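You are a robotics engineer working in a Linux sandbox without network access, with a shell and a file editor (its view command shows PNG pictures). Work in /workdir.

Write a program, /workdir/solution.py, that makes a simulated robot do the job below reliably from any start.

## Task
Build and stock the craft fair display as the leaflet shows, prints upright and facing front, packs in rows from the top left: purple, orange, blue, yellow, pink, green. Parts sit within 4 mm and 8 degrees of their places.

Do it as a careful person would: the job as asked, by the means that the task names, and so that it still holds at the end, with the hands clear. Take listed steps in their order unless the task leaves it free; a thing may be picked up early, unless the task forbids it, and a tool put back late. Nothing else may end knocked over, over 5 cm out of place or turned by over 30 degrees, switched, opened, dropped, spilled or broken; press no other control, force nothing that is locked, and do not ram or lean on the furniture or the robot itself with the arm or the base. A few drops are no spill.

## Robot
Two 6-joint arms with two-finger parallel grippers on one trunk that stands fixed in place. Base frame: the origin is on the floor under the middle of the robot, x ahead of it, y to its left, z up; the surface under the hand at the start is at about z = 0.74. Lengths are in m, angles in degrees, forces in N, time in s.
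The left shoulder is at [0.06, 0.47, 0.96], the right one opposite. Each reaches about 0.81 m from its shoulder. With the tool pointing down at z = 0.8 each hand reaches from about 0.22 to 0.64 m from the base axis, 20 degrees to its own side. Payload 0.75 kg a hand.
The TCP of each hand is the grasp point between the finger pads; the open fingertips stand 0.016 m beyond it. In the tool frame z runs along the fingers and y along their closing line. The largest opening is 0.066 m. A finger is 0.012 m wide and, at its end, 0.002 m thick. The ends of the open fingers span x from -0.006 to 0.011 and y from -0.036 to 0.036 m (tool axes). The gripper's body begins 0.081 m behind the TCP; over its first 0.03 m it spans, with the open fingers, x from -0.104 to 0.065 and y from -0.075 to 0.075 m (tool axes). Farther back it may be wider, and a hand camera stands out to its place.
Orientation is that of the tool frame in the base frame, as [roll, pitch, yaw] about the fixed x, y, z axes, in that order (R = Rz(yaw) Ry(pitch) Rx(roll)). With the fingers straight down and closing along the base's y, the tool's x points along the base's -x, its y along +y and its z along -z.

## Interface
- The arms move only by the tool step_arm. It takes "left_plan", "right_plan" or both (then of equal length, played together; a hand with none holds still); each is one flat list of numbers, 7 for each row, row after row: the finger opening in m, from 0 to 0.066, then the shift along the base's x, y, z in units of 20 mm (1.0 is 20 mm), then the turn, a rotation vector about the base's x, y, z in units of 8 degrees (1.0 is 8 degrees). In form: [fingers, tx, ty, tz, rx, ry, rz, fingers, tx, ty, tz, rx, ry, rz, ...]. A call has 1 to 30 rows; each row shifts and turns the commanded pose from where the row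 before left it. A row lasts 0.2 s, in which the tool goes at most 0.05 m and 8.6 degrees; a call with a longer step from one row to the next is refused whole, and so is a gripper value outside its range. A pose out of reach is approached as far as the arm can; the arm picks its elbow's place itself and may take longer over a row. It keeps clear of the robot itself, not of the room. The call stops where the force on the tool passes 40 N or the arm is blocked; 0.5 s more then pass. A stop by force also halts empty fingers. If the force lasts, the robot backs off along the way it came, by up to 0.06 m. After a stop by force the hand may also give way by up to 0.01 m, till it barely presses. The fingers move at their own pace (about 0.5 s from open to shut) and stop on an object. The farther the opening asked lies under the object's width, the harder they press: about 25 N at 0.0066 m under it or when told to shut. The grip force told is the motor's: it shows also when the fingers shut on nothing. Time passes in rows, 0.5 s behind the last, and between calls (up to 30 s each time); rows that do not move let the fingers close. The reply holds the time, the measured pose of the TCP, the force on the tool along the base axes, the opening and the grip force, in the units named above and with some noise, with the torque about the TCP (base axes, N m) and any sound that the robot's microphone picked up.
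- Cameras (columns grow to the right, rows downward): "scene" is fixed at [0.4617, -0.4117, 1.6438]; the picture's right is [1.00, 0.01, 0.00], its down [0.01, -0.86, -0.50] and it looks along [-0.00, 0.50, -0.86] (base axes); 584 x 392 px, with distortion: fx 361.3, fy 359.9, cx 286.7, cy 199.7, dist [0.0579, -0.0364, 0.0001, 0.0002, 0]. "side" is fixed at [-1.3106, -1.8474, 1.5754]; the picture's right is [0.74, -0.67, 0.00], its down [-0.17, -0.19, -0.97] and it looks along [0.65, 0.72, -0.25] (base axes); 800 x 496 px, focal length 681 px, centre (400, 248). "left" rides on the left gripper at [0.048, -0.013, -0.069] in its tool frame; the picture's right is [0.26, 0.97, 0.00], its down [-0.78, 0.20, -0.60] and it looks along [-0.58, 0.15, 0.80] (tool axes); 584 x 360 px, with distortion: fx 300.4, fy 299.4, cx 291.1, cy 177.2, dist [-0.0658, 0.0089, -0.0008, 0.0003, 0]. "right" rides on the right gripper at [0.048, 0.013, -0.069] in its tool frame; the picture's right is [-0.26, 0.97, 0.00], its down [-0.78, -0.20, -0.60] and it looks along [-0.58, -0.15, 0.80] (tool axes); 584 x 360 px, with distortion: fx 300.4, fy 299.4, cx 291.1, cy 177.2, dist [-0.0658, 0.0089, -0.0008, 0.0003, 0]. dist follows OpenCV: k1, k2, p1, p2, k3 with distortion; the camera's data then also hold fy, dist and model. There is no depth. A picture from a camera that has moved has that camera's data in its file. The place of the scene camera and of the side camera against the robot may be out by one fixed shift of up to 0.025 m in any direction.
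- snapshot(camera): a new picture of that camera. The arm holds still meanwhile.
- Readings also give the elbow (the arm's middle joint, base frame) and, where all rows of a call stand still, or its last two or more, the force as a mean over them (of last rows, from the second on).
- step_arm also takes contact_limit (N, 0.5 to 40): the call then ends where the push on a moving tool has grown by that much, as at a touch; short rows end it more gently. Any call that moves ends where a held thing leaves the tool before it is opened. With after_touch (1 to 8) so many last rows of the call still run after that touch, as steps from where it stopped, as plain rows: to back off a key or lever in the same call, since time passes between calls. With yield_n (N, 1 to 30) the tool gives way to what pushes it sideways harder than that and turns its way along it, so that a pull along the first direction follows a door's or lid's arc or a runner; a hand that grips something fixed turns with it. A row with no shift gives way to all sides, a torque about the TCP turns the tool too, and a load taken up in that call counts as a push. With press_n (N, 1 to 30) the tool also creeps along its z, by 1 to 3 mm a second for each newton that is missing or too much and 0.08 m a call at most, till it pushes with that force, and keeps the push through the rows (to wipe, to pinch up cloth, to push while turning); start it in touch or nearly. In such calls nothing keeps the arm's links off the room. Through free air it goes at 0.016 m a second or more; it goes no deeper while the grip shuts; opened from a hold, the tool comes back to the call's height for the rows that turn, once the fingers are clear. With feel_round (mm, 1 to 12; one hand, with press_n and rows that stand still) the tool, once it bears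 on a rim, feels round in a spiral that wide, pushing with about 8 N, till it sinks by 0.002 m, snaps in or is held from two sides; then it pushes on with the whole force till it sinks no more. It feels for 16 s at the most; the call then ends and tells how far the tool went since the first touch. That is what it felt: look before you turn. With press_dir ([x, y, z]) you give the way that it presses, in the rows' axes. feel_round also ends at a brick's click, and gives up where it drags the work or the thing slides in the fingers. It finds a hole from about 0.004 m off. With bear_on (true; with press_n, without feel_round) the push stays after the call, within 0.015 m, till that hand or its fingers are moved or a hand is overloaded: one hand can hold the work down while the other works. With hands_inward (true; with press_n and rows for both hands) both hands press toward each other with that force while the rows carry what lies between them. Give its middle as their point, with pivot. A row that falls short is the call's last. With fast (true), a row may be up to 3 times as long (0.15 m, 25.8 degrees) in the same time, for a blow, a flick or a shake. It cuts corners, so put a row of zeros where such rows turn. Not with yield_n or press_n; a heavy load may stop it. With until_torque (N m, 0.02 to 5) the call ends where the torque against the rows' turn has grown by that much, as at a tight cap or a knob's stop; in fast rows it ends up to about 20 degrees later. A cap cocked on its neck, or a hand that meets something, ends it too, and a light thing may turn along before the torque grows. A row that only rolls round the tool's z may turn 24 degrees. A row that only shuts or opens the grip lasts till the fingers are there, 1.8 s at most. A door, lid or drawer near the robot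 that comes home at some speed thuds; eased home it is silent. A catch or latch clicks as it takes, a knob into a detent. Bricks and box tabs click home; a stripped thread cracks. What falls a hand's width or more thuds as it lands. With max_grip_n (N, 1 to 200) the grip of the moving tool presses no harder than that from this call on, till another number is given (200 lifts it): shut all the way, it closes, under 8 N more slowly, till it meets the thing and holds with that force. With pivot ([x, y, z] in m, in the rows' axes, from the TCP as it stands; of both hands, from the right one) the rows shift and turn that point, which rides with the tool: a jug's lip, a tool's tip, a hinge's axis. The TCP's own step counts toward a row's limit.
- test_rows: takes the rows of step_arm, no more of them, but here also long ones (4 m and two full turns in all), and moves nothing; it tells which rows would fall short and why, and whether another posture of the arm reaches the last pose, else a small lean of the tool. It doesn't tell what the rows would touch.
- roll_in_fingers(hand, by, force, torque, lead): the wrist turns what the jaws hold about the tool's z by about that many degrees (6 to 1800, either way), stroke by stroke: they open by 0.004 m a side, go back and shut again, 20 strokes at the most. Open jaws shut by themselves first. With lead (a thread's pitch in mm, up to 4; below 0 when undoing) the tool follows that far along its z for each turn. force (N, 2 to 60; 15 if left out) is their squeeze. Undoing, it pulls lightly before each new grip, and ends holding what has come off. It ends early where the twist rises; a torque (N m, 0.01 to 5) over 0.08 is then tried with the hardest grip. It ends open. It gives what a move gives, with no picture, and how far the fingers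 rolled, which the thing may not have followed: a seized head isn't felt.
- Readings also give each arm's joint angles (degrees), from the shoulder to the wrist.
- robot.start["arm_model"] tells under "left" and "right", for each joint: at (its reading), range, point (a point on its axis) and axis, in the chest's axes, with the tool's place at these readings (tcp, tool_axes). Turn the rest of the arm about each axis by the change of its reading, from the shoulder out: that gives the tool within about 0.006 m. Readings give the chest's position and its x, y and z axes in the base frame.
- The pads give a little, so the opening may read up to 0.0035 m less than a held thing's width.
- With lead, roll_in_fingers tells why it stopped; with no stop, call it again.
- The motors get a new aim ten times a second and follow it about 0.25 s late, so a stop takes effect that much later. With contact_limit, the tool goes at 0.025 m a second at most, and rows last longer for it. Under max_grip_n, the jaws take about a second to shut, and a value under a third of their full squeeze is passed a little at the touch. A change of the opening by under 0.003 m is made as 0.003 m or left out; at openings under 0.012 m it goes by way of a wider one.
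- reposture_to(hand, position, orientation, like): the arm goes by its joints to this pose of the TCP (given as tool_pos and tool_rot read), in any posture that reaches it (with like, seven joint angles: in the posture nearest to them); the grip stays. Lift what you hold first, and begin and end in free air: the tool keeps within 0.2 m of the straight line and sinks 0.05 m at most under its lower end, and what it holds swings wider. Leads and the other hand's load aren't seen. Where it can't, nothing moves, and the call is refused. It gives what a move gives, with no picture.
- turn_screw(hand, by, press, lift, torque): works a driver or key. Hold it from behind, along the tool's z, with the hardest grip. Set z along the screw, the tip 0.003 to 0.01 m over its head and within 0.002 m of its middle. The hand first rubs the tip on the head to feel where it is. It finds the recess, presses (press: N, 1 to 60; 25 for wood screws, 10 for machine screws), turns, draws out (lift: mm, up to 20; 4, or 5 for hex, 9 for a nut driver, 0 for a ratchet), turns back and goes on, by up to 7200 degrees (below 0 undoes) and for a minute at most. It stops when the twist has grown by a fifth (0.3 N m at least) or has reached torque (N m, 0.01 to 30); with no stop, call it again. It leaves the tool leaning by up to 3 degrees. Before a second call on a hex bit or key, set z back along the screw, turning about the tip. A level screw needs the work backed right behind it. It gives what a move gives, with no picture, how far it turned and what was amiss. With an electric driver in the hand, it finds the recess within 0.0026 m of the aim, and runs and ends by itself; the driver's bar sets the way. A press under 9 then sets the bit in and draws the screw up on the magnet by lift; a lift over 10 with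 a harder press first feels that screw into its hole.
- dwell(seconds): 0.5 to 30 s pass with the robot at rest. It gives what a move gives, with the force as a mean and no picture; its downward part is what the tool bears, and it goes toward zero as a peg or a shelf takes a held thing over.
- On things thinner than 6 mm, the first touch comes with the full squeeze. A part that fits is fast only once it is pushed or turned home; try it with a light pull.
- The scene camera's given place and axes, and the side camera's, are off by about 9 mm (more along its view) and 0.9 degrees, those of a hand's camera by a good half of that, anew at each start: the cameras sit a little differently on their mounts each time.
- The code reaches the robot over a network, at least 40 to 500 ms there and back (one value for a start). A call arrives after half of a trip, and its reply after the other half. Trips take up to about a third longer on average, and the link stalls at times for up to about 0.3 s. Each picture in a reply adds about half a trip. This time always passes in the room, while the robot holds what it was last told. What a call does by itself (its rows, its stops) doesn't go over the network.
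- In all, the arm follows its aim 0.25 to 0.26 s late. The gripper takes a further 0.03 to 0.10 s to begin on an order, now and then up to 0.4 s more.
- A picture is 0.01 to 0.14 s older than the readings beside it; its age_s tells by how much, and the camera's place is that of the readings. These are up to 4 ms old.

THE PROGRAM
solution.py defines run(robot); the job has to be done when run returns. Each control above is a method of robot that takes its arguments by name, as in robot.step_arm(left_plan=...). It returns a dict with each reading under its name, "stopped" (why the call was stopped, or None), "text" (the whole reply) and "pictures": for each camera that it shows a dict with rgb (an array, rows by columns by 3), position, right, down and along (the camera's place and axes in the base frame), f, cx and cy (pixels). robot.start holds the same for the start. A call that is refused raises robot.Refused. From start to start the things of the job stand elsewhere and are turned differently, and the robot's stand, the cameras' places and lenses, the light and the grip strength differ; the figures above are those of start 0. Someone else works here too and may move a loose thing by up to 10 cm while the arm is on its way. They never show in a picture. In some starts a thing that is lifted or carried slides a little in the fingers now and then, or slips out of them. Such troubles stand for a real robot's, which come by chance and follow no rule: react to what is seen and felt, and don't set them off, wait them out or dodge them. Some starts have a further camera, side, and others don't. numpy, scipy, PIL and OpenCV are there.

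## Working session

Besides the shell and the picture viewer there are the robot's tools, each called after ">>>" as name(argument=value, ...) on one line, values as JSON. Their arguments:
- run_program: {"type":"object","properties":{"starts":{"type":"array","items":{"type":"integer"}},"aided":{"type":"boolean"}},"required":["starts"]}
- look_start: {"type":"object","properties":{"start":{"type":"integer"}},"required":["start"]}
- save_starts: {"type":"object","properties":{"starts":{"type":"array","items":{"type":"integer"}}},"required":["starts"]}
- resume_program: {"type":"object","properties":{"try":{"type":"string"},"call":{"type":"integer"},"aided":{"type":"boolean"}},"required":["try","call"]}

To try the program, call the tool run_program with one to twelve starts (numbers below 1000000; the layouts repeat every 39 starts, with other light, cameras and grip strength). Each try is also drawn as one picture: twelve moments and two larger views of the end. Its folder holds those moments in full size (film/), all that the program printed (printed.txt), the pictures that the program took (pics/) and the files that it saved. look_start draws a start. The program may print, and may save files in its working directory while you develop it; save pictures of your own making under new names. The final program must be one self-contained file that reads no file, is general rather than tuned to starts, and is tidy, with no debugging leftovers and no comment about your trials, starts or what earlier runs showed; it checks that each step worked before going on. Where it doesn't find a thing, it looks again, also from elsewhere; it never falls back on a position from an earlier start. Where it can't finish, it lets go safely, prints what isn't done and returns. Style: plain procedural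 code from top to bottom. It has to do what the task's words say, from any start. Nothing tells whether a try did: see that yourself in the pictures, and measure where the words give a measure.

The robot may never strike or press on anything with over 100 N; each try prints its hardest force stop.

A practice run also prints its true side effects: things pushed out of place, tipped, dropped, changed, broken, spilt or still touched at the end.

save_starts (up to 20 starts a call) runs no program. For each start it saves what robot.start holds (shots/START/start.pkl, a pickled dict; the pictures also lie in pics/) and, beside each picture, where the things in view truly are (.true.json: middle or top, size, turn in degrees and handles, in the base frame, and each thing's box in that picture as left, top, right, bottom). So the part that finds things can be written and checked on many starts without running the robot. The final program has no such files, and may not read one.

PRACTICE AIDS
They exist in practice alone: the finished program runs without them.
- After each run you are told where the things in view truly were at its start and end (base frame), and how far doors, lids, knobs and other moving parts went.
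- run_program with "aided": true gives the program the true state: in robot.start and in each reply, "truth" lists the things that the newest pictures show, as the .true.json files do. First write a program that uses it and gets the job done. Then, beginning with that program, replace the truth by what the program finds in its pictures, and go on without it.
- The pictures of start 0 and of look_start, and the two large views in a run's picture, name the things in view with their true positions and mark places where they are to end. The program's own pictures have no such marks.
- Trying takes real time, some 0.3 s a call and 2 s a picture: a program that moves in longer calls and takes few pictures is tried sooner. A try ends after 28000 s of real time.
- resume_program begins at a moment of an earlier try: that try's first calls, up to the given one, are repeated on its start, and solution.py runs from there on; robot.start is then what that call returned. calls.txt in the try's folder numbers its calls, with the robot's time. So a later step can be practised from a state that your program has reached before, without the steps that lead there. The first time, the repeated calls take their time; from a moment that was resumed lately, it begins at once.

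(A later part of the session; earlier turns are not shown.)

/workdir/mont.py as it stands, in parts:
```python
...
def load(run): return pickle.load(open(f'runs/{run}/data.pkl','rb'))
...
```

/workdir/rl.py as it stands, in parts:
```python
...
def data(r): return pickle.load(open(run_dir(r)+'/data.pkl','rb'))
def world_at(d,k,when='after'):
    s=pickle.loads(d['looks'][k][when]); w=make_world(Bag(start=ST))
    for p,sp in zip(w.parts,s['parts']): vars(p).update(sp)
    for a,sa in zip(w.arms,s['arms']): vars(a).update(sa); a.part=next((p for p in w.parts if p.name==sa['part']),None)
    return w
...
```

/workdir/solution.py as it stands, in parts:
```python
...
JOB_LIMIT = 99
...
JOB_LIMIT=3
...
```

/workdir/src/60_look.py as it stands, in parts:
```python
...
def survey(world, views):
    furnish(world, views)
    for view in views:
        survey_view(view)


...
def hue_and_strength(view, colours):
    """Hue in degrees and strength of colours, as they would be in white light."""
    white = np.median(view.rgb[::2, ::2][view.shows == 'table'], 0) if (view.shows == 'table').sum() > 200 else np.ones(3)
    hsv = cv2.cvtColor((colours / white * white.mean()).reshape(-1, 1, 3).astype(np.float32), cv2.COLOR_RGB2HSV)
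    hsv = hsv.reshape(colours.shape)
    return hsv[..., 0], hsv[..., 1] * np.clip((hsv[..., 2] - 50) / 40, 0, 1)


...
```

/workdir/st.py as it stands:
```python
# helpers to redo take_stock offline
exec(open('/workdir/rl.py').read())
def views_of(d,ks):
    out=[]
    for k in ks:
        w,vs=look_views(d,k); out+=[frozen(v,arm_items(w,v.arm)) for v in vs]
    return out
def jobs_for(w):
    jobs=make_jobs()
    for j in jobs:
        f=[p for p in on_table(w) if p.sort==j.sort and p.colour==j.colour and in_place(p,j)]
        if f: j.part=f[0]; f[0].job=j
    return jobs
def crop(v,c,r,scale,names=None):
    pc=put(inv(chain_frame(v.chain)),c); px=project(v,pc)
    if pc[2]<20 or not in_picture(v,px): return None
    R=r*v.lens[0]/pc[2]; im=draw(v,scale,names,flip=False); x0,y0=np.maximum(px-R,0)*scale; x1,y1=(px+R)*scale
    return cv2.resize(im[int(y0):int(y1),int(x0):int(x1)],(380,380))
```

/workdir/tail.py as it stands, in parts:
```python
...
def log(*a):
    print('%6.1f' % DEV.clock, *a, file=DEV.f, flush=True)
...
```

>>> run_program(starts=[19,22,30,31,35,37,40,42,44,47,49,52], aided=true)

```text
start 19: the program ran to its end; ended at 480 s after 179 calls; force stops 0; side effects: none; picture: runs/020_start19/film.png
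truly, at the start (base frame, m): stepped side middle [0.511, -0.099, 0.831], turned -90.0 degrees; stepped side middle [0.511, -0.147, 0.831], turned -90.0 degrees; slotted shelf middle [0.364, 0.474, 0.759], turned 100.0 degrees; slotted shelf middle [0.434, 0.466, 0.759], turned 88.0 degrees; slotted shelf middle [0.49, 0.416, 0.759], turned -92.0 degrees; navy sign middle [0.58, 0.416, 0.782], turned -90.0 degrees; pink sticker pack middle [0.57, -0.209, 0.781], turned -90.0 degrees; green sticker pack middle [0.38, -0.287, 0.781], turned -90.0 degrees; blue sticker pack middle [0.57, -0.287, 0.781], turned -90.0 degrees; yellow sticker pack middle [0.475, -0.209, 0.781], turned -90.0 degrees; purple sticker pack middle [0.38, -0.209, 0.781], turned -90.0 degrees; orange sticker pack middle [0.475, -0.287, 0.781], turned -90.0 degrees; price tag middle [0.365, 0.236, 0.78], turned -90.0 degrees; purple tester spray middle [0.338, 0.063, 0.799], turned -65.0 degrees; display board middle [0.465, 0.106, 0.752], turned -90.0 degrees; display base middle [0.495, 0.106, 0.755], turned -90.0 degrees
truly, at the end (base frame, m): stepped side middle [0.496, 0.191, 0.831], turned -90.0 degrees; stepped side middle [0.496, 0.021, 0.831], turned -90.0 degrees; slotted shelf middle [0.364, 0.474, 0.759], turned 100.0 degrees; slotted shelf middle [0.482, 0.195, 0.815], turned 100.0 degrees; slotted shelf middle [0.448, 0.106, 0.78], turned -90.0 degrees; navy sign middle [0.58, 0.416, 0.782], turned -90.0 degrees; pink sticker pack middle [0.57, -0.209, 0.781], turned -90.0 degrees; green sticker pack middle [0.38, -0.287, 0.781], turned -90.0 degrees; blue sticker pack middle [0.57, -0.287, 0.781], turned -90.0 degrees; yellow sticker pack middle [0.475, -0.209, 0.781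], turned -90.0 degrees; purple sticker pack middle [0.38, -0.209, 0.781], turned -90.0 degrees; orange sticker pack middle [0.475, -0.287, 0.781], turned -90.0 degrees; price tag middle [0.365, 0.236, 0.78], turned -90.0 degrees; purple tester spray middle [0.338, 0.063, 0.799], turned -65.0 degrees; display board middle [0.465, 0.106, 0.752], turned -90.0 degrees; display base middle [0.495, 0.106, 0.755], turned -90.0 degrees
left side: stopped: DEV DROP
left side: the side 1 has slipped out
right side: stopped: DEV DROP
bottom shelf: the shelf 1 has slipped out
bottom shelf: the shelf 3 has slipped out
enough
sim 478 s, real 1012 s, cpu 144 s, from 03:51:07, calls 176, done 3

start 22: the program ran to its end; ended at 249 s after 121 calls; force stops 0; side effects: none; picture: runs/020_start22/film.png
truly, at the start (base frame, m): stepped side middle [0.511, -0.149, 0.831], turned -90.0 degrees; stepped side middle [0.511, -0.197, 0.831], turned -90.0 degrees; slotted shelf middle [0.358, 0.418, 0.759], turned 77.0 degrees; slotted shelf middle [0.435, 0.368, 0.759], turned -90.0 degrees; slotted shelf middle [0.49, 0.366, 0.759], turned -92.0 degrees; navy sign middle [0.58, 0.366, 0.782], turned -90.0 degrees; pink sticker pack middle [0.57, -0.259, 0.781], turned -90.0 degrees; green sticker pack middle [0.38, -0.337, 0.781], turned -90.0 degrees; blue sticker pack middle [0.57, -0.337, 0.781], turned -90.0 degrees; yellow sticker pack middle [0.475, -0.259, 0.781], turned -90.0 degrees; purple sticker pack middle [0.38, -0.259, 0.781], turned -90.0 degrees; orange sticker pack middle [0.475, -0.337, 0.781], turned -90.0 degrees; price tag middle [0.365, 0.186, 0.78], turned -90.0 degrees; purple tester spray middle [0.314, -0.25, 0.799], turned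 75.0 degrees; display board middle [0.465, 0.056, 0.752], turned -90.0 degrees; display base middle [0.495, 0.056, 0.755], turned -90.0 degrees
truly, at the end (base frame, m): stepped side middle [0.496, 0.141, 0.831], turned -90.0 degrees; stepped side middle [0.496, -0.029, 0.831], turned -90.0 degrees; slotted shelf middle [0.358, 0.418, 0.759], turned 77.0 degrees; slotted shelf middle [0.435, 0.368, 0.759], turned -90.0 degrees; slotted shelf middle [0.447, 0.056, 0.78], turned -90.0 degrees; navy sign middle [0.58, 0.366, 0.782], turned -90.0 degrees; pink sticker pack middle [0.57, -0.259, 0.781], turned -90.0 degrees; green sticker pack middle [0.38, -0.337, 0.781], turned -90.0 degrees; blue sticker pack middle [0.57, -0.337, 0.781], turned -90.0 degrees; yellow sticker pack middle [0.475, -0.259, 0.781], turned -90.0 degrees; purple sticker pack middle [0.38, -0.259, 0.781], turned -90.0 degrees; orange sticker pack middle [0.475, -0.337, 0.781], turned -90.0 degrees; price tag middle [0.365, 0.186, 0.78], turned -90.0 degrees; purple tester spray middle [0.314, -0.25, 0.799], turned 75.0 degrees; display base middle [0.495, 0.056, 0.755], turned -90.0 degrees; display board middle [0.465, 0.056, 0.752], turned -90.0 degrees
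left side: stopped: DEV DROP
right side: stopped: DEV DROP
bottom shelf: the shelf 1 has slipped out
enough
sim 248 s, real 656 s, cpu 79 s, from 03:50:28, calls 118, done 3

start 30: the program ran to its end; ended at 458 s after 164 calls; force stops 0; side effects: none; picture: runs/020_start30/film.png
truly, at the start (base frame, m): stepped side middle [0.511, -0.149, 0.831], turned -90.0 degrees; stepped side middle [0.511, -0.197, 0.831], turned -90.0 degrees; slotted shelf middle [0.493, 0.35, 0.759], turned -98.0 degrees; slotted shelf middle [0.435, 0.368, 0.759], turned -90.0 degrees; slotted shelf middle [0.326, 0.2, 0.759], turned 89.0 degrees; navy sign middle [0.58, 0.366, 0.782], turned -90.0 degrees; pink sticker pack middle [0.57, -0.259, 0.781], turned -90.0 degrees; green sticker pack middle [0.38, -0.337, 0.781], turned -90.0 degrees; blue sticker pack middle [0.57, -0.337, 0.781], turned -90.0 degrees; yellow sticker pack middle [0.475, -0.259, 0.781], turned -90.0 degrees; purple sticker pack middle [0.38, -0.259, 0.781], turned -90.0 degrees; orange sticker pack middle [0.475, -0.337, 0.781], turned -90.0 degrees; price tag middle [0.365, 0.186, 0.78], turned -90.0 degrees; purple tester spray middle [0.327, -0.068, 0.799], turned 20.0 degrees; display base middle [0.495, 0.056, 0.755], turned -90.0 degrees; display board middle [0.465, 0.056, 0.752], turned -90.0 degrees
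truly, at the end (base frame, m): stepped side middle [0.574, 0.083, 0.764], turned 0.0 degrees; stepped side middle [0.496, 0.141, 0.831], turned -90.0 degrees; slotted shelf middle [0.493, 0.35, 0.759], turned -98.0 degrees; slotted shelf middle [0.435, 0.368, 0.759], turned -90.0 degrees; slotted shelf middle [0.326, 0.2, 0.759], turned 89.0 degrees; navy sign middle [0.58, 0.366, 0.782], turned -90.0 degrees; pink sticker pack middle [0.57, -0.259, 0.781], turned -90.0 degrees; green sticker pack middle [0.38, -0.337, 0.781], turned -90.0 degrees; blue sticker pack middle [0.57, -0.337, 0.781], turned -90.0 degrees; yellow sticker pack middle [0.475, -0.259, 0.781], turned -90.0 degrees; purple sticker pack middle [0.38, -0.259, 0.781], turned -90.0 degrees; orange sticker pack middle [0.475, -0.337, 0.781], turned -90.0 degrees; price tag middle [0.365, 0.186, 0.78], turned -90.0 degrees; purple tester spray middle [0.327, -0.068, 0.799], turned 20.0 degrees
left side: the side 1 has slipped out
right side: the part is not found
right side: the part is not found
right side: the part is not found
right side: the part is not found
Not done: right side, bottom shelf, middle shelf, top shelf, sign, purple pack, orange pack, blue pack, yellow pack, pink pack, green pack, tester spray, price tag
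sim 458 s, real 1088 s, cpu 242 s, from 03:49:46, calls 163, done 1

start 31: the program ran to its end; ended at 261 s after 107 calls; force stops 0; side effects: none; picture: runs/020_start31/film.png
truly, at the start (base frame, m): stepped side middle [0.511, -0.149, 0.831], turned -90.0 degrees; stepped side middle [0.511, -0.197, 0.831], turned -90.0 degrees; slotted shelf middle [0.323, 0.371, 0.759], turned -121.0 degrees; slotted shelf middle [0.435, 0.368, 0.759], turned -90.0 degrees; slotted shelf middle [0.49, 0.366, 0.759], turned -92.0 degrees; navy sign middle [0.58, 0.366, 0.782], turned -90.0 degrees; pink sticker pack middle [0.57, -0.259, 0.781], turned -90.0 degrees; green sticker pack middle [0.38, -0.337, 0.781], turned -90.0 degrees; blue sticker pack middle [0.57, -0.337, 0.781], turned -90.0 degrees; yellow sticker pack middle [0.475, -0.259, 0.781], turned -90.0 degrees; purple sticker pack middle [0.38, -0.259, 0.781], turned -90.0 degrees; orange sticker pack middle [0.475, -0.337, 0.781], turned -90.0 degrees; price tag middle [0.365, 0.186, 0.78], turned -90.0 degrees; purple tester spray middle [0.398, -0.196, 0.799], turned 178.0 degrees; display board middle [0.465, 0.056, 0.752], turned -90.0 degrees; display base middle [0.495, 0.056, 0.755], turned -90.0 degrees
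truly, at the end (base frame, m): stepped side middle [0.496, 0.141, 0.831], turned -90.0 degrees; stepped side middle [0.6, -0.018, 0.76], turned 0.0 degrees; slotted shelf middle [0.323, 0.371, 0.759], turned -121.0 degrees; slotted shelf middle [0.435, 0.368, 0.759], turned -90.0 degrees; slotted shelf middle [0.49, 0.366, 0.759], turned -92.0 degrees; navy sign middle [0.58, 0.366, 0.782], turned -90.0 degrees; pink sticker pack middle [0.57, -0.259, 0.781], turned -90.0 degrees; green sticker pack middle [0.38, -0.337, 0.781], turned -90.0 degrees; blue sticker pack middle [0.57, -0.337, 0.781], turned -90.0 degrees; yellow sticker pack middle [0.475, -0.259, 0.781], turned -90.0 degrees; purple sticker pack middle [0.38, -0.259, 0.781], turned -90.0 degrees; orange sticker pack middle [0.475, -0.337, 0.781], turned -90.0 degrees; price tag middle [0.365, 0.186, 0.78], turned -90.0 degrees; purple tester spray middle [0.398, -0.196, 0.799], turned 178.0 degrees
left side: the side 2 has slipped out
right side: no way to take the part
right side: no way to take the part
right side: no way to take the part
right side: no way to take the part
Not done: right side, bottom shelf, middle shelf, top shelf, sign, purple pack, orange pack, blue pack, yellow pack, pink pack, green pack, tester spray, price tag
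sim 261 s, real 698 s, cpu 117 s, from 03:49:45, calls 106, done 1

start 35: the program ran to its end; ended at 679 s after 263 calls; force stops 0; side effects: none; picture: runs/020_start35/film.png
truly, at the start (base frame, m): stepped side middle [0.511, -0.149, 0.831], turned -90.0 degrees; stepped side middle [0.511, -0.197, 0.831], turned -90.0 degrees; slotted shelf middle [0.368, 0.408, 0.759], turned 85.0 degrees; slotted shelf middle [0.435, 0.368, 0.759], turned -90.0 degrees; slotted shelf middle [0.482, 0.354, 0.759], turned 85.0 degrees; navy sign middle [0.58, 0.366, 0.782], turned -90.0 degrees; pink sticker pack middle [0.57, -0.259, 0.781], turned -90.0 degrees; green sticker pack middle [0.38, -0.337, 0.781], turned -90.0 degrees; blue sticker pack middle [0.57, -0.337, 0.781], turned -90.0 degrees; yellow sticker pack middle [0.475, -0.259, 0.781], turned -90.0 degrees; purple sticker pack middle [0.38, -0.259, 0.781], turned -90.0 degrees; orange sticker pack middle [0.475, -0.337, 0.781], turned -90.0 degrees; price tag middle [0.365, 0.186, 0.78], turned -90.0 degrees; purple tester spray middle [0.327, 0.054, 0.799], turned 60.0 degrees; display base middle [0.495, 0.056, 0.755], turned -90.0 degrees; display board middle [0.465, 0.056, 0.752], turned -90.0 degrees
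truly, at the end (base frame, m): stepped side middle [0.494, 0.142, 0.831], turned -89.0 degrees; stepped side middle [0.495, -0.028, 0.831], turned -89.0 degrees; slotted shelf middle [0.446, 0.056, 0.78], turned 90.0 degrees; slotted shelf middle [0.496, 0.206, 0.795], turned -104.0 degrees; slotted shelf middle [0.547, 0.356, 0.759], turned 91.0 degrees; navy sign middle [0.58, 0.366, 0.782], turned -90.0 degrees; pink sticker pack middle [0.57, -0.259, 0.781], turned -90.0 degrees; green sticker pack middle [0.38, -0.337, 0.781], turned -90.0 degrees; blue sticker pack middle [0.57, -0.337, 0.781], turned -90.0 degrees; yellow sticker pack middle [0.475, -0.259, 0.781], turned -90.0 degrees; purple sticker pack middle [0.38, -0.259, 0.781], turned -90.0 degrees; orange sticker pack middle [0.475, -0.337, 0.781], turned -90.0 degrees; price tag middle [0.365, 0.186, 0.78], turned -90.0 degrees; purple tester spray middle [0.327, 0.053, 0.799], turned 60.0 degrees; display board middle [0.465, 0.056, 0.752], turned -90.0 degrees; display base middle [0.494, 0.057, 0.755], turned -89.0 degrees
left side: stopped: DEV DROP
right side: the side 2 has slipped out
right side: the part is not found
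bottom shelf: the shelf 1 has slipped out
bottom shelf: the shelf 1 is not seen where it was
bottom shelf: the shelf 2 has slipped out
left side: the side 1 does not sit right
enough
sim 678 s, real 1422 s, cpu 256 s, from 03:51:08, calls 260, done 3

start 37: the program ran to its end; ended at 413 s after 180 calls; force stops 0; side effects: none; picture: runs/020_start37/film.png
truly, at the start (base frame, m): stepped side middle [0.511, -0.149, 0.831], turned -90.0 degrees; stepped side middle [0.511, -0.197, 0.831], turned -90.0 degrees; slotted shelf middle [0.316, 0.427, 0.759], turned -99.0 degrees; slotted shelf middle [0.443, 0.422, 0.759], turned 91.0 degrees; slotted shelf middle [0.521, 0.359, 0.759], turned 82.0 degrees; navy sign middle [0.58, 0.366, 0.782], turned -90.0 degrees; pink sticker pack middle [0.57, -0.259, 0.781], turned -90.0 degrees; green sticker pack middle [0.38, -0.337, 0.781], turned -90.0 degrees; blue sticker pack middle [0.57, -0.337, 0.781], turned -90.0 degrees; yellow sticker pack middle [0.475, -0.259, 0.781], turned -90.0 degrees; purple sticker pack middle [0.38, -0.259, 0.781], turned -90.0 degrees; orange sticker pack middle [0.475, -0.337, 0.781], turned -90.0 degrees; price tag middle [0.365, 0.186, 0.78], turned -90.0 degrees; purple tester spray middle [0.38, 0.013, 0.799], turned 98.0 degrees; display board middle [0.465, 0.056, 0.752], turned -90.0 degrees; display base middle [0.495, 0.056, 0.755], turned -90.0 degrees
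truly, at the end (base frame, m): stepped side middle [0.495, 0.141, 0.831], turned -90.0 degrees; stepped side middle [0.496, -0.029, 0.831], turned -90.0 degrees; slotted shelf middle [0.316, 0.427, 0.759], turned -99.0 degrees; slotted shelf middle [0.397, 0.384, 0.759], turned -90.0 degrees; slotted shelf middle [0.518, 0.359, 0.759], turned 83.0 degrees; navy sign middle [0.58, 0.366, 0.782], turned -90.0 degrees; pink sticker pack middle [0.57, -0.259, 0.781], turned -90.0 degrees; green sticker pack middle [0.38, -0.337, 0.781], turned -90.0 degrees; blue sticker pack middle [0.57, -0.337, 0.781], turned -90.0 degrees; yellow sticker pack middle [0.475, -0.259, 0.781], turned -90.0 degrees; purple sticker pack middle [0.38, -0.259, 0.781], turned -90.0 degrees; orange sticker pack middle [0.475, -0.337, 0.781], turned -90.0 degrees; price tag middle [0.365, 0.186, 0.78], turned -90.0 degrees; purple tester spray middle [0.38, 0.013, 0.799], turned 98.0 degrees
left side: stopped: DEV DROP
right side: the side 2 has slipped out
right side: the part is not found
bottom shelf: the shelf 2 has slipped out
bottom shelf: what the shelf 1 is to rest on is not in its place
bottom shelf: what the shelf 1 is to rest on is not in its place
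bottom shelf: the shelf 2 has slipped out
Not done: bottom shelf, middle shelf, top shelf, sign, purple pack, orange pack, blue pack, yellow pack, pink pack, green pack, tester spray, price tag
sim 413 s, real 961 s, cpu 169 s, from 03:51:08, calls 177, done 2

start 40: the program ran to its end; ended at 342 s after 136 calls; force stops 0; side effects: none; picture: runs/020_start40/film.png
truly, at the start (base frame, m): stepped side middle [0.511, -0.149, 0.831], turned -90.0 degrees; stepped side middle [0.511, -0.197, 0.831], turned -90.0 degrees; slotted shelf middle [0.38, 0.37, 0.759], turned -88.0 degrees; slotted shelf middle [0.435, 0.368, 0.759], turned -90.0 degrees; slotted shelf middle [0.49, 0.366, 0.759], turned -92.0 degrees; navy sign middle [0.58, 0.366, 0.782], turned -90.0 degrees; pink sticker pack middle [0.57, -0.259, 0.781], turned -90.0 degrees; green sticker pack middle [0.38, -0.337, 0.781], turned -90.0 degrees; blue sticker pack middle [0.57, -0.337, 0.781], turned -90.0 degrees; yellow sticker pack middle [0.475, -0.259, 0.781], turned -90.0 degrees; purple sticker pack middle [0.38, -0.259, 0.781], turned -90.0 degrees; orange sticker pack middle [0.475, -0.337, 0.781], turned -90.0 degrees; price tag middle [0.365, 0.186, 0.78], turned -90.0 degrees; purple tester spray middle [0.344, -0.214, 0.799], turned 93.0 degrees; display base middle [0.495, 0.056, 0.755], turned -90.0 degrees; display board middle [0.465, 0.056, 0.752], turned -90.0 degrees
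truly, at the end (base frame, m): stepped side middle [0.496, 0.141, 0.831], turned -90.0 degrees; stepped side middle [0.496, -0.029, 0.831], turned -90.0 degrees; slotted shelf middle [0.38, 0.37, 0.759], turned -88.0 degrees; slotted shelf middle [0.448, 0.055, 0.78], turned -90.0 degrees; slotted shelf middle [0.493, 0.367, 0.759], turned -92.0 degrees; navy sign middle [0.58, 0.366, 0.782], turned -90.0 degrees; pink sticker pack middle [0.57, -0.259, 0.781], turned -90.0 degrees; green sticker pack middle [0.38, -0.337, 0.781], turned -90.0 degrees; blue sticker pack middle [0.57, -0.337, 0.781], turned -90.0 degrees; yellow sticker pack middle [0.475, -0.259, 0.781], turned -90.0 degrees; purple sticker pack middle [0.38, -0.259, 0.781], turned -90.0 degrees; orange sticker pack middle [0.475, -0.337, 0.781], turned -90.0 degrees; price tag middle [0.365, 0.186, 0.78], turned -90.0 degrees; purple tester spray middle [0.344, -0.214, 0.799], turned 93.0 degrees; display base middle [0.495, 0.056, 0.755], turned -90.0 degrees; display board middle [0.465, 0.056, 0.752], turned -90.0 degrees
left side: stopped: DEV DROP
right side: the side 2 has slipped out
bottom shelf: the shelf 1 has slipped out
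enough
sim 341 s, real 784 s, cpu 90 s, from 03:50:25, calls 133, done 3

start 42: the program ran to its end; ended at 276 s after 100 calls; force stops 0; side effects: none; picture: runs/020_start42/film.png
truly, at the start (base frame, m): stepped side middle [0.511, -0.149, 0.831], turned -90.0 degrees; stepped side middle [0.511, -0.197, 0.831], turned -90.0 degrees; slotted shelf middle [0.341, 0.382, 0.759], turned 113.0 degrees; slotted shelf middle [0.435, 0.368, 0.759], turned -90.0 degrees; slotted shelf middle [0.49, 0.366, 0.759], turned -92.0 degrees; navy sign middle [0.58, 0.366, 0.782], turned -90.0 degrees; pink sticker pack middle [0.57, -0.259, 0.781], turned -90.0 degrees; green sticker pack middle [0.38, -0.337, 0.781], turned -90.0 degrees; blue sticker pack middle [0.57, -0.337, 0.781], turned -90.0 degrees; yellow sticker pack middle [0.475, -0.259, 0.781], turned -90.0 degrees; purple sticker pack middle [0.38, -0.259, 0.781], turned -90.0 degrees; orange sticker pack middle [0.475, -0.337, 0.781], turned -90.0 degrees; price tag middle [0.365, 0.186, 0.78], turned -90.0 degrees; purple tester spray middle [0.317, -0.085, 0.799], turned -83.0 degrees; display board middle [0.465, 0.056, 0.752], turned -90.0 degrees; display base middle [0.495, 0.056, 0.755], turned -90.0 degrees
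truly, at the end (base frame, m): stepped side middle [0.476, -0.201, 0.825], turned -90.0 degrees; stepped side middle [0.519, -0.218, 0.837], turned -90.0 degrees; slotted shelf middle [0.341, 0.382, 0.759], turned 113.0 degrees; slotted shelf middle [0.435, 0.368, 0.759], turned -90.0 degrees; slotted shelf middle [0.49, 0.366, 0.759], turned -92.0 degrees; navy sign middle [0.58, 0.366, 0.782], turned -90.0 degrees; pink sticker pack middle [0.57, -0.259, 0.781], turned -90.0 degrees; green sticker pack middle [0.38, -0.337, 0.781], turned -90.0 degrees; blue sticker pack middle [0.57, -0.337, 0.781], turned -90.0 degrees; yellow sticker pack middle [0.475, -0.259, 0.781], turned -90.0 degrees; purple sticker pack middle [0.38, -0.259, 0.781], turned -90.0 degrees; orange sticker pack middle [0.475, -0.337, 0.781], turned -90.0 degrees; price tag middle [0.365, 0.186, 0.78], turned -90.0 degrees; purple tester spray middle [0.317, -0.085, 0.799], turned -83.0 degrees
left side: the side 1 has slipped out
left side: the grip on the side 2 has missed
left side: stopped: stopped in row 9 (right hand): the held thing left the tool; the commanded pose is now the measured one
left side: stopped: out of reach
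Not done: left side, right side, bottom shelf, middle shelf, top shelf, sign, purple pack, orange pack, blue pack, yellow pack, pink pack, green pack, tester spray, price tag
sim 276 s, real 735 s, cpu 137 s, from 03:50:30, calls 99, done 0

start 44: the program ran to its end; ended at 443 s after 173 calls; force stops 0; side effects: none; picture: runs/020_start44/film.png
truly, at the start (base frame, m): stepped side middle [0.511, -0.149, 0.831], turned -90.0 degrees; stepped side middle [0.511, -0.197, 0.831], turned -90.0 degrees; slotted shelf middle [0.331, 0.425, 0.759], turned 103.0 degrees; slotted shelf middle [0.435, 0.368, 0.759], turned -90.0 degrees; slotted shelf middle [0.531, 0.39, 0.759], turned -88.0 degrees; navy sign middle [0.58, 0.366, 0.782], turned -90.0 degrees; pink sticker pack middle [0.57, -0.259, 0.781], turned -90.0 degrees; green sticker pack middle [0.38, -0.337, 0.781], turned -90.0 degrees; blue sticker pack middle [0.57, -0.337, 0.781], turned -90.0 degrees; yellow sticker pack middle [0.475, -0.259, 0.781], turned -90.0 degrees; purple sticker pack middle [0.38, -0.259, 0.781], turned -90.0 degrees; orange sticker pack middle [0.475, -0.337, 0.781], turned -90.0 degrees; price tag middle [0.365, 0.186, 0.78], turned -90.0 degrees; purple tester spray middle [0.309, -0.34, 0.799], turned 142.0 degrees; display board middle [0.465, 0.056, 0.752], turned -90.0 degrees; display base middle [0.495, 0.056, 0.755], turned -90.0 degrees
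truly, at the end (base frame, m): stepped side middle [0.496, -0.029, 0.831], turned -90.0 degrees; stepped side middle [0.496, 0.141, 0.831], turned -90.0 degrees; slotted shelf middle [0.331, 0.425, 0.759], turned 103.0 degrees; slotted shelf middle [0.447, 0.056, 0.78], turned -90.0 degrees; slotted shelf middle [0.531, 0.39, 0.759], turned -88.0 degrees; navy sign middle [0.58, 0.366, 0.782], turned -90.0 degrees; pink sticker pack middle [0.57, -0.259, 0.781], turned -90.0 degrees; green sticker pack middle [0.38, -0.337, 0.781], turned -90.0 degrees; blue sticker pack middle [0.57, -0.337, 0.781], turned -90.0 degrees; yellow sticker pack middle [0.475, -0.259, 0.781], turned -90.0 degrees; purple sticker pack middle [0.38, -0.259, 0.781], turned -90.0 degrees; orange sticker pack middle [0.475, -0.337, 0.781], turned -90.0 degrees; price tag middle [0.365, 0.186, 0.78], turned -90.0 degrees; purple tester spray middle [0.309, -0.34, 0.799], turned 142.0 degrees; display base middle [0.495, 0.056, 0.755], turned -90.0 degrees; display board middle [0.465, 0.056, 0.752], turned -90.0 degrees
left side: the side 1 has slipped out
right side: the part is not found
right side: the side 1 has slipped out
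bottom shelf: the shelf 1 has slipped out
enough
sim 442 s, real 979 s, cpu 145 s, from 03:49:42, calls 170, done 3

start 47: the program ran to its end; ended at 515 s after 232 calls; force stops 0; side effects: none; picture: runs/020_start47/film.png
truly, at the start (base frame, m): stepped side middle [0.511, -0.149, 0.831], turned -90.0 degrees; stepped side middle [0.511, -0.197, 0.831], turned -90.0 degrees; slotted shelf middle [0.38, 0.37, 0.759], turned -88.0 degrees; slotted shelf middle [0.321, 0.362, 0.759], turned -91.0 degrees; slotted shelf middle [0.498, 0.353, 0.759], turned -57.0 degrees; navy sign middle [0.58, 0.366, 0.782], turned -90.0 degrees; pink sticker pack middle [0.57, -0.259, 0.781], turned -90.0 degrees; green sticker pack middle [0.38, -0.337, 0.781], turned -90.0 degrees; blue sticker pack middle [0.57, -0.337, 0.781], turned -90.0 degrees; yellow sticker pack middle [0.475, -0.259, 0.781], turned -90.0 degrees; purple sticker pack middle [0.38, -0.259, 0.781], turned -90.0 degrees; orange sticker pack middle [0.475, -0.337, 0.781], turned -90.0 degrees; price tag middle [0.365, 0.186, 0.78], turned -90.0 degrees; purple tester spray middle [0.325, -0.35, 0.799], turned 17.0 degrees; display board middle [0.465, 0.056, 0.752], turned -90.0 degrees; display base middle [0.495, 0.056, 0.755], turned -90.0 degrees
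truly, at the end (base frame, m): stepped side middle [0.511, -0.149, 0.831], turned -90.0 degrees; stepped side middle [0.491, -0.02, 0.831], turned -91.0 degrees; slotted shelf middle [0.407, -0.085, 0.772], turned -24.0 degrees; slotted shelf middle [0.321, 0.362, 0.759], turned -91.0 degrees; slotted shelf middle [0.472, 0.441, 0.759], turned -65.0 degrees; navy sign middle [0.58, 0.366, 0.782], turned -90.0 degrees; pink sticker pack middle [0.57, -0.259, 0.781], turned -90.0 degrees; green sticker pack middle [0.38, -0.337, 0.781], turned -90.0 degrees; blue sticker pack middle [0.57, -0.337, 0.781], turned -90.0 degrees; yellow sticker pack middle [0.475, -0.259, 0.781], turned -90.0 degrees; purple sticker pack middle [0.38, -0.259, 0.781], turned -90.0 degrees; orange sticker pack middle [0.475, -0.337, 0.781], turned -90.0 degrees; price tag middle [0.365, 0.186, 0.78], turned -90.0 degrees; purple tester spray middle [0.325, -0.35, 0.799], turned 17.0 degrees
left side: the side 1 has slipped out
right side: the side 2 has slipped out
bottom shelf: the shelf 2 has slipped out
bottom shelf: the shelf 1 does not go in
bottom shelf: the shelf 1 does not sit right
left side: the side 1 is not seen in the hand
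left side: the side 1 is not seen in the hand
left side: the side 1 is not seen in the hand
withdrawing: the side 1 is not seen in the hand
withdrawing: the other hand has missed the side 1
Not done: left side, right side, bottom shelf, middle shelf, top shelf, sign, purple pack, orange pack, blue pack, yellow pack, pink pack, green pack, tester spray, price tag
sim 515 s, real 1223 s, cpu 123 s, from 03:49:45, calls 229, done 0

start 49: the program ran to its end; ended at 279 s after 111 calls; force stops 0; side effects: none; picture: runs/020_start49/film.png
truly, at the start (base frame, m): stepped side middle [0.511, -0.099, 0.831], turned -90.0 degrees; stepped side middle [0.511, -0.147, 0.831], turned -90.0 degrees; slotted shelf middle [0.311, 0.472, 0.759], turned -80.0 degrees; slotted shelf middle [0.435, 0.418, 0.759], turned -90.0 degrees; slotted shelf middle [0.49, 0.416, 0.759], turned -92.0 degrees; navy sign middle [0.58, 0.416, 0.782], turned -90.0 degrees; pink sticker pack middle [0.57, -0.209, 0.781], turned -90.0 degrees; green sticker pack middle [0.38, -0.287, 0.781], turned -90.0 degrees; blue sticker pack middle [0.57, -0.287, 0.781], turned -90.0 degrees; yellow sticker pack middle [0.475, -0.209, 0.781], turned -90.0 degrees; purple sticker pack middle [0.38, -0.209, 0.781], turned -90.0 degrees; orange sticker pack middle [0.475, -0.287, 0.781], turned -90.0 degrees; price tag middle [0.365, 0.236, 0.78], turned -90.0 degrees; purple tester spray middle [0.324, 0.078, 0.799], turned -134.0 degrees; display base middle [0.495, 0.106, 0.755], turned -90.0 degrees; white mask filter middle [0.72, -0.85, 0.903], its own corners [[0.689, -0.785, 0.903], [0.672, -0.904, 0.903], [0.751, -0.915, 0.903], [0.768, -0.796, 0.903]], 100% lying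 open
truly, at the end (base frame, m): stepped side middle [0.496, 0.191, 0.831], turned -90.0 degrees; stepped side middle [0.496, 0.021, 0.831], turned -90.0 degrees; slotted shelf middle [0.311, 0.472, 0.759], turned -80.0 degrees; slotted shelf middle [0.448, 0.105, 0.78], turned -90.0 degrees; slotted shelf middle [0.49, 0.416, 0.759], turned -92.0 degrees; navy sign middle [0.58, 0.416, 0.782], turned -90.0 degrees; pink sticker pack middle [0.57, -0.209, 0.781], turned -90.0 degrees; green sticker pack middle [0.38, -0.287, 0.781], turned -90.0 degrees; blue sticker pack middle [0.57, -0.287, 0.781], turned -90.0 degrees; yellow sticker pack middle [0.475, -0.209, 0.781], turned -90.0 degrees; purple sticker pack middle [0.38, -0.209, 0.781], turned -90.0 degrees; orange sticker pack middle [0.475, -0.287, 0.781], turned -90.0 degrees; price tag middle [0.365, 0.236, 0.78], turned -90.0 degrees; purple tester spray middle [0.324, 0.078, 0.799], turned -134.0 degrees; display board middle [0.465, 0.106, 0.752], turned -90.0 degrees; display base middle [0.495, 0.106, 0.755], turned -90.0 degrees
left side: stopped: DEV DROP
right side: stopped: DEV DROP
bottom shelf: the shelf 2 has slipped out
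enough
sim 277 s, real 696 s, cpu 76 s, from 03:50:29, calls 108, done 3

start 52: the program ran to its end; ended at 458 s after 158 calls; force stops 0; side effects: none; picture: runs/020_start52/film.png
truly, at the start (base frame, m): stepped side middle [0.511, -0.149, 0.831], turned -90.0 degrees; stepped side middle [0.511, -0.197, 0.831], turned -90.0 degrees; slotted shelf middle [0.333, 0.375, 0.759], turned 60.0 degrees; slotted shelf middle [0.448, 0.379, 0.759], turned -91.0 degrees; slotted shelf middle [0.49, 0.366, 0.759], turned -92.0 degrees; navy sign middle [0.58, 0.366, 0.782], turned -90.0 degrees; pink sticker pack middle [0.57, -0.259, 0.781], turned -90.0 degrees; green sticker pack middle [0.38, -0.337, 0.781], turned -90.0 degrees; blue sticker pack middle [0.57, -0.337, 0.781], turned -90.0 degrees; yellow sticker pack middle [0.475, -0.259, 0.781], turned -90.0 degrees; purple sticker pack middle [0.38, -0.259, 0.781], turned -90.0 degrees; orange sticker pack middle [0.475, -0.337, 0.781], turned -90.0 degrees; price tag middle [0.365, 0.186, 0.78], turned -90.0 degrees; purple tester spray middle [0.615, -0.084, 0.799], turned -124.0 degrees; display board middle [0.465, 0.056, 0.752], turned -90.0 degrees; display base middle [0.495, 0.056, 0.755], turned -90.0 degrees
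truly, at the end (base frame, m): stepped side middle [0.703, -0.146, 0.81], turned -92.0 degrees; stepped side middle [0.496, 0.141, 0.831], turned -90.0 degrees; slotted shelf middle [0.333, 0.375, 0.759], turned 60.0 degrees; slotted shelf middle [0.448, 0.379, 0.759], turned -91.0 degrees; slotted shelf middle [0.49, 0.366, 0.759], turned -92.0 degrees; navy sign middle [0.58, 0.366, 0.782], turned -90.0 degrees; pink sticker pack middle [0.57, -0.259, 0.781], turned -90.0 degrees; green sticker pack middle [0.38, -0.337, 0.781], turned -90.0 degrees; blue sticker pack middle [0.57, -0.337, 0.781], turned -90.0 degrees; yellow sticker pack middle [0.475, -0.259, 0.781], turned -90.0 degrees; purple sticker pack middle [0.38, -0.259, 0.781], turned -90.0 degrees; orange sticker pack middle [0.475, -0.337, 0.781], turned -90.0 degrees; price tag middle [0.365, 0.186, 0.78], turned -90.0 degrees; purple tester spray middle [0.615, -0.084, 0.799], turned -124.0 degrees
left side: the side 1 has slipped out
right side: the part is not found
right side: the part is not found
right side: the part is not found
right side: the part is not found
Not done: right side, bottom shelf, middle shelf, top shelf, sign, purple pack, orange pack, blue pack, yellow pack, pink pack, green pack, tester spray, price tag
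sim 458 s, real 1039 s, cpu 229 s, from 03:51:08, calls 157, done 1
```

```bash
cd /workdir
cat > d25.py <<'EOF'
exec(open('st.py').read())
import re
def base_of(d): return next(np.array(t['centre'])*1000-[0,0,7] for t in d['truth0'] if t['name']=='display base')
if __name__=='__main__' and len(sys.argv)>1:
  for r in sorted(glob.glob(sys.argv[1])):
    d=pickle.load(open(r+'/data.pkl','rb')); b=base_of(d); lines=open(r+'/log.txt').read().split('\n'); print(r)
    for i,l in enumerate(lines):
        g=re.search(r'SETBACK in do_job the (.*) has slipped',l)
        if not g: continue
        name=g.group(1); j=next((j for j in range(i,len(lines)) if '  stock ' in lines[j]),None)
        if j is None: continue
        ks=[int(x.group(1)) for l2 in lines[i:j] for x in [re.search(r'look#(\d+)',l2)] if x]
        seen={}
        for k in ks:
            for t in d['looks'][k]['truth']:
                if name.split()[0] in t['name']: seen[tuple(t['centre'])]=t
        odd=[t for t in seen.values() if not any(np.abs(np.array(t['centre'])-u['centre']).max()<0.004 for u in d['truth0']) and not(abs(t['centre'][2]-.831)<.002 and t['tilt']==0)]
        print('  ',l[:7],name,'looks',ks[0],ks[-1],'|',*['%s yaw %d tilt %d z %s'%((np.array(t['centre'])*1000-b).round().astype(int),t['yaw'],t['tilt'],(np.array(t['foot_top_z'])*1000-748).round().astype(int)) for t in odd],'| found:',*[x[14:60] for x in lines[j+1:j+7] if x[15:].startswith(name)][:1])
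EOF
OMP_NUM_THREADS=1 python d25.py 'runs/020*'
```

```text
runs/020_start19
    110.3  side 1 looks 9 12 | [ -2 165  17] yaw 90 tilt 90 z [14 20] | found:  side 1 loose [ 1.2 83.9 16.7] [-95.2 -89.5 -9
    301.4  shelf 1 looks 25 29 | | found:  shelf 1 loose [ -6.1 310.    1.8] [  2.9  -0.
    350.6  shelf 3 looks 31 44 | [-13 137  57] yaw 91 tilt 31 z [21 93] | found:
runs/020_start22
    193.1  shelf 1 looks 19 22 | | found:  shelf 1 loose [ -5.9 310.6   0.5] [  0.3   0.
runs/020_start30
     80.2  side 1 looks 9 20 | [79 27 16] yaw 0 tilt 96 z [-8 41] | found:
runs/020_start31
     74.5  side 2 looks 10 22 | [105 -74  12] yaw 0 tilt 96 z [-8 32] | found:  side 2 loose [  54.5 -134.9   19.8] [128.6 -8
runs/020_start35
    148.7  side 2 looks 15 27 | [ -10 -166   17] yaw 99 tilt 90 z [14 20] | found:
    349.7  shelf 1 looks 43 46 | | found:  shelf 1 loose [-12.3 298.1   0.5] [  0.   -0.
    421.6  shelf 2 looks 53 64 | [-27 118  57] yaw -90 tilt 26 z [ -1 114] [ 50 300  11] yaw 89 tilt 0 z [ 0 22] | found:
runs/020_start37
    128.2  side 2 looks 15 28 | [ -1 -85  90] yaw -91 tilt 6 z [  3 177] | found:
    268.6  shelf 2 looks 42 45 | | found:  shelf 2 loose [ 24.2 303.    0.2] [  0.7   0.
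    352.8  shelf 2 looks 53 57 | [-98 328  11] yaw -90 tilt 0 z [ 0 22] | found:  shelf 2 loose [ 23.2 302.3   2.2] [ -0.4   0.
runs/020_start40
    159.5  side 2 looks 14 17 | [  23 -157   17] yaw -113 tilt 90 z [14 20] | found:  side 2 loose [  24.1 -237.7   16.5] [-67.7 -8
    280.7  shelf 1 looks 24 27 | | found:  shelf 1 loose [ -0.8 310.9   0.2] [  3.1   0.
runs/020_start42
     82.1  side 1 looks 9 22 | [ -19 -252   78] yaw -90 tilt 39 z [ 10 147] [  16 -263   83] yaw -90 tilt 8 z [  3 163] | found:
runs/020_start44
     85.4  side 1 looks 9 21 | [ 37 -40  17] yaw 54 tilt 90 z [14 20] | found:
    264.6  side 1 looks 34 38 | [ 43 -36  17] yaw 43 tilt 90 z [14 20] | found:  side 1 loose [  22.9 -113.5   16.8] [-129.8  
    380.1  shelf 1 looks 45 48 | [-53 310  11] yaw -90 tilt 0 z [ 0 22] | found:  shelf 1 loose [-53.9 309.7   1.4] [ 2.6 -0.1 
runs/020_start47
     86.0  side 1 looks 8 11 | [-26  35  17] yaw -146 tilt 90 z [14 20] | found:  side 1 loose [-21.9 -45.5  16.9] [143.  -89.7
    194.8  side 2 looks 19 22 | | found:
    242.5  shelf 2 looks 24 27 | [-23 386  11] yaw -65 tilt 180 z [ 0 22] | found:  shelf 2 loose [-22.8 385.3  21.7] [179.8  -0.
runs/020_start49
    210.2  shelf 2 looks 18 21 | | found:  shelf 2 loose [-57.4 310.9   0.8] [-0.4  0.5 
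runs/020_start52
     81.8  side 1 looks 8 20 | [ 208 -202   62] yaw -92 tilt 90 z [ -8 133] | found:
```

```bash
cd /workdir && cat > d26.py <<'EOF'
exec(open('st.py').read())
for r,ks in [('020_start19',range(31,37)),('020_start30',range(9,15)),('020_start35',range(53,59)),('020_start42',range(9,15)),('020_start52',range(8,14)),('020_start44',range(9,15))]:
    d=data(r); w=world_at(d,ks[0]); V=views_of(d,ks); survey(w,V); S={}
    for v in V:
        c=v.rgb[::2,::2]; h,s=hue_and_strength(v,c); white=np.median(c[v.shows=='table']); val=c.mean(2)/white
        for n in np.unique(v.shows):
            m=cv2.erode((v.shows==n).astype(np.uint8),np.ones((3,3)))>0
            S.setdefault(n.split(' ')[0],[]).append(np.c_[h[m],s[m],val[m]])
    print(r,*['%s h%s s%s v%s'%(n,np.percentile(x[:,0],[10,90]).astype(int),np.percentile(x[:,1],[10,90]).round(2),np.percentile(x[:,2],[10,90]).round(2)) for n in ('mat','table','base','side','shelf') for x in [np.vstack(S.get(n,[np.zeros((1,3))]))] if len(x)>20],sep='\n   ')
EOF
OMP_NUM_THREADS=1 python d26.py 2>&1 | tr -s ' ' | paste -sd' ' | sed 's/020_/\n020_/g'
```

```text
020_start19  mat h[207 243] s[0. 0.04] v[0.25 0.37]  table h[ 34 296] s[0. 0.07] v[0.78 1.13]  base h[34 38] s[0.24 0.33] v[0.63 1. ]  side h[34 37] s[0.32 0.43] v[0.47 0.79]  shelf h[19 37] s[0.03 0.06] v[0.45 1.21] 
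020_start30  mat h[206 260] s[0.01 0.06] v[0.26 0.38]  table h[ 36 258] s[0. 0.07] v[0.79 1.08]  base h[35 43] s[0.21 0.32] v[0.68 1. ]  side h[34 37] s[0.3 0.43] v[0.48 0.79]  shelf h[ 24 207] s[0.01 0.08] v[0.45 1.11] 
020_start35  mat h[198 233] s[0. 0.03] v[0.23 0.39]  table h[ 37 246] s[0.01 0.12] v[0.66 1.19]  base h[35 39] s[0.25 0.33] v[0.58 1.07]  side h[34 40] s[0.04 0.41] v[0.44 0.89]  shelf h[20 62] s[0.01 0.05] v[0.41 1.24] 
020_start42  mat h[ 31 286] s[0. 0.04] v[0.19 0.43]  table h[ 30 269] s[0.01 0.15] v[0.74 1.18]  base h[35 38] s[0.27 0.36] v[0.75 1.17]  side h[30 47] s[0. 0.43] v[0.27 1.09]  shelf h[16 53] s[0.02 0.07] v[0.42 1.1 ] 
020_start52  mat h[195 239] s[0. 0.06] v[0.23 0.41]  table h[ 36 283] s[0. 0.11] v[0.77 1.12]  base h[36 44] s[0.22 0.31] v[0.69 1.14]  side h[35 38] s[0.32 0.41] v[0.52 0.86]  shelf h[ 25 229] s[0.01 0.06] v[0.37 1.08] 
020_start44  mat h[206 235] s[0. 0.05] v[0.25 0.38]  table h[ 34 246] s[0.01 0.08] v[0.79 1.11]  base h[35 38] s[0.25 0.32] v[0.74 1. ]  side h[34 38] s[0.33 0.41] v[0.51 0.76]  shelf h[ 8 45] s[0.01 0.04] v[0.47 1.12]
```

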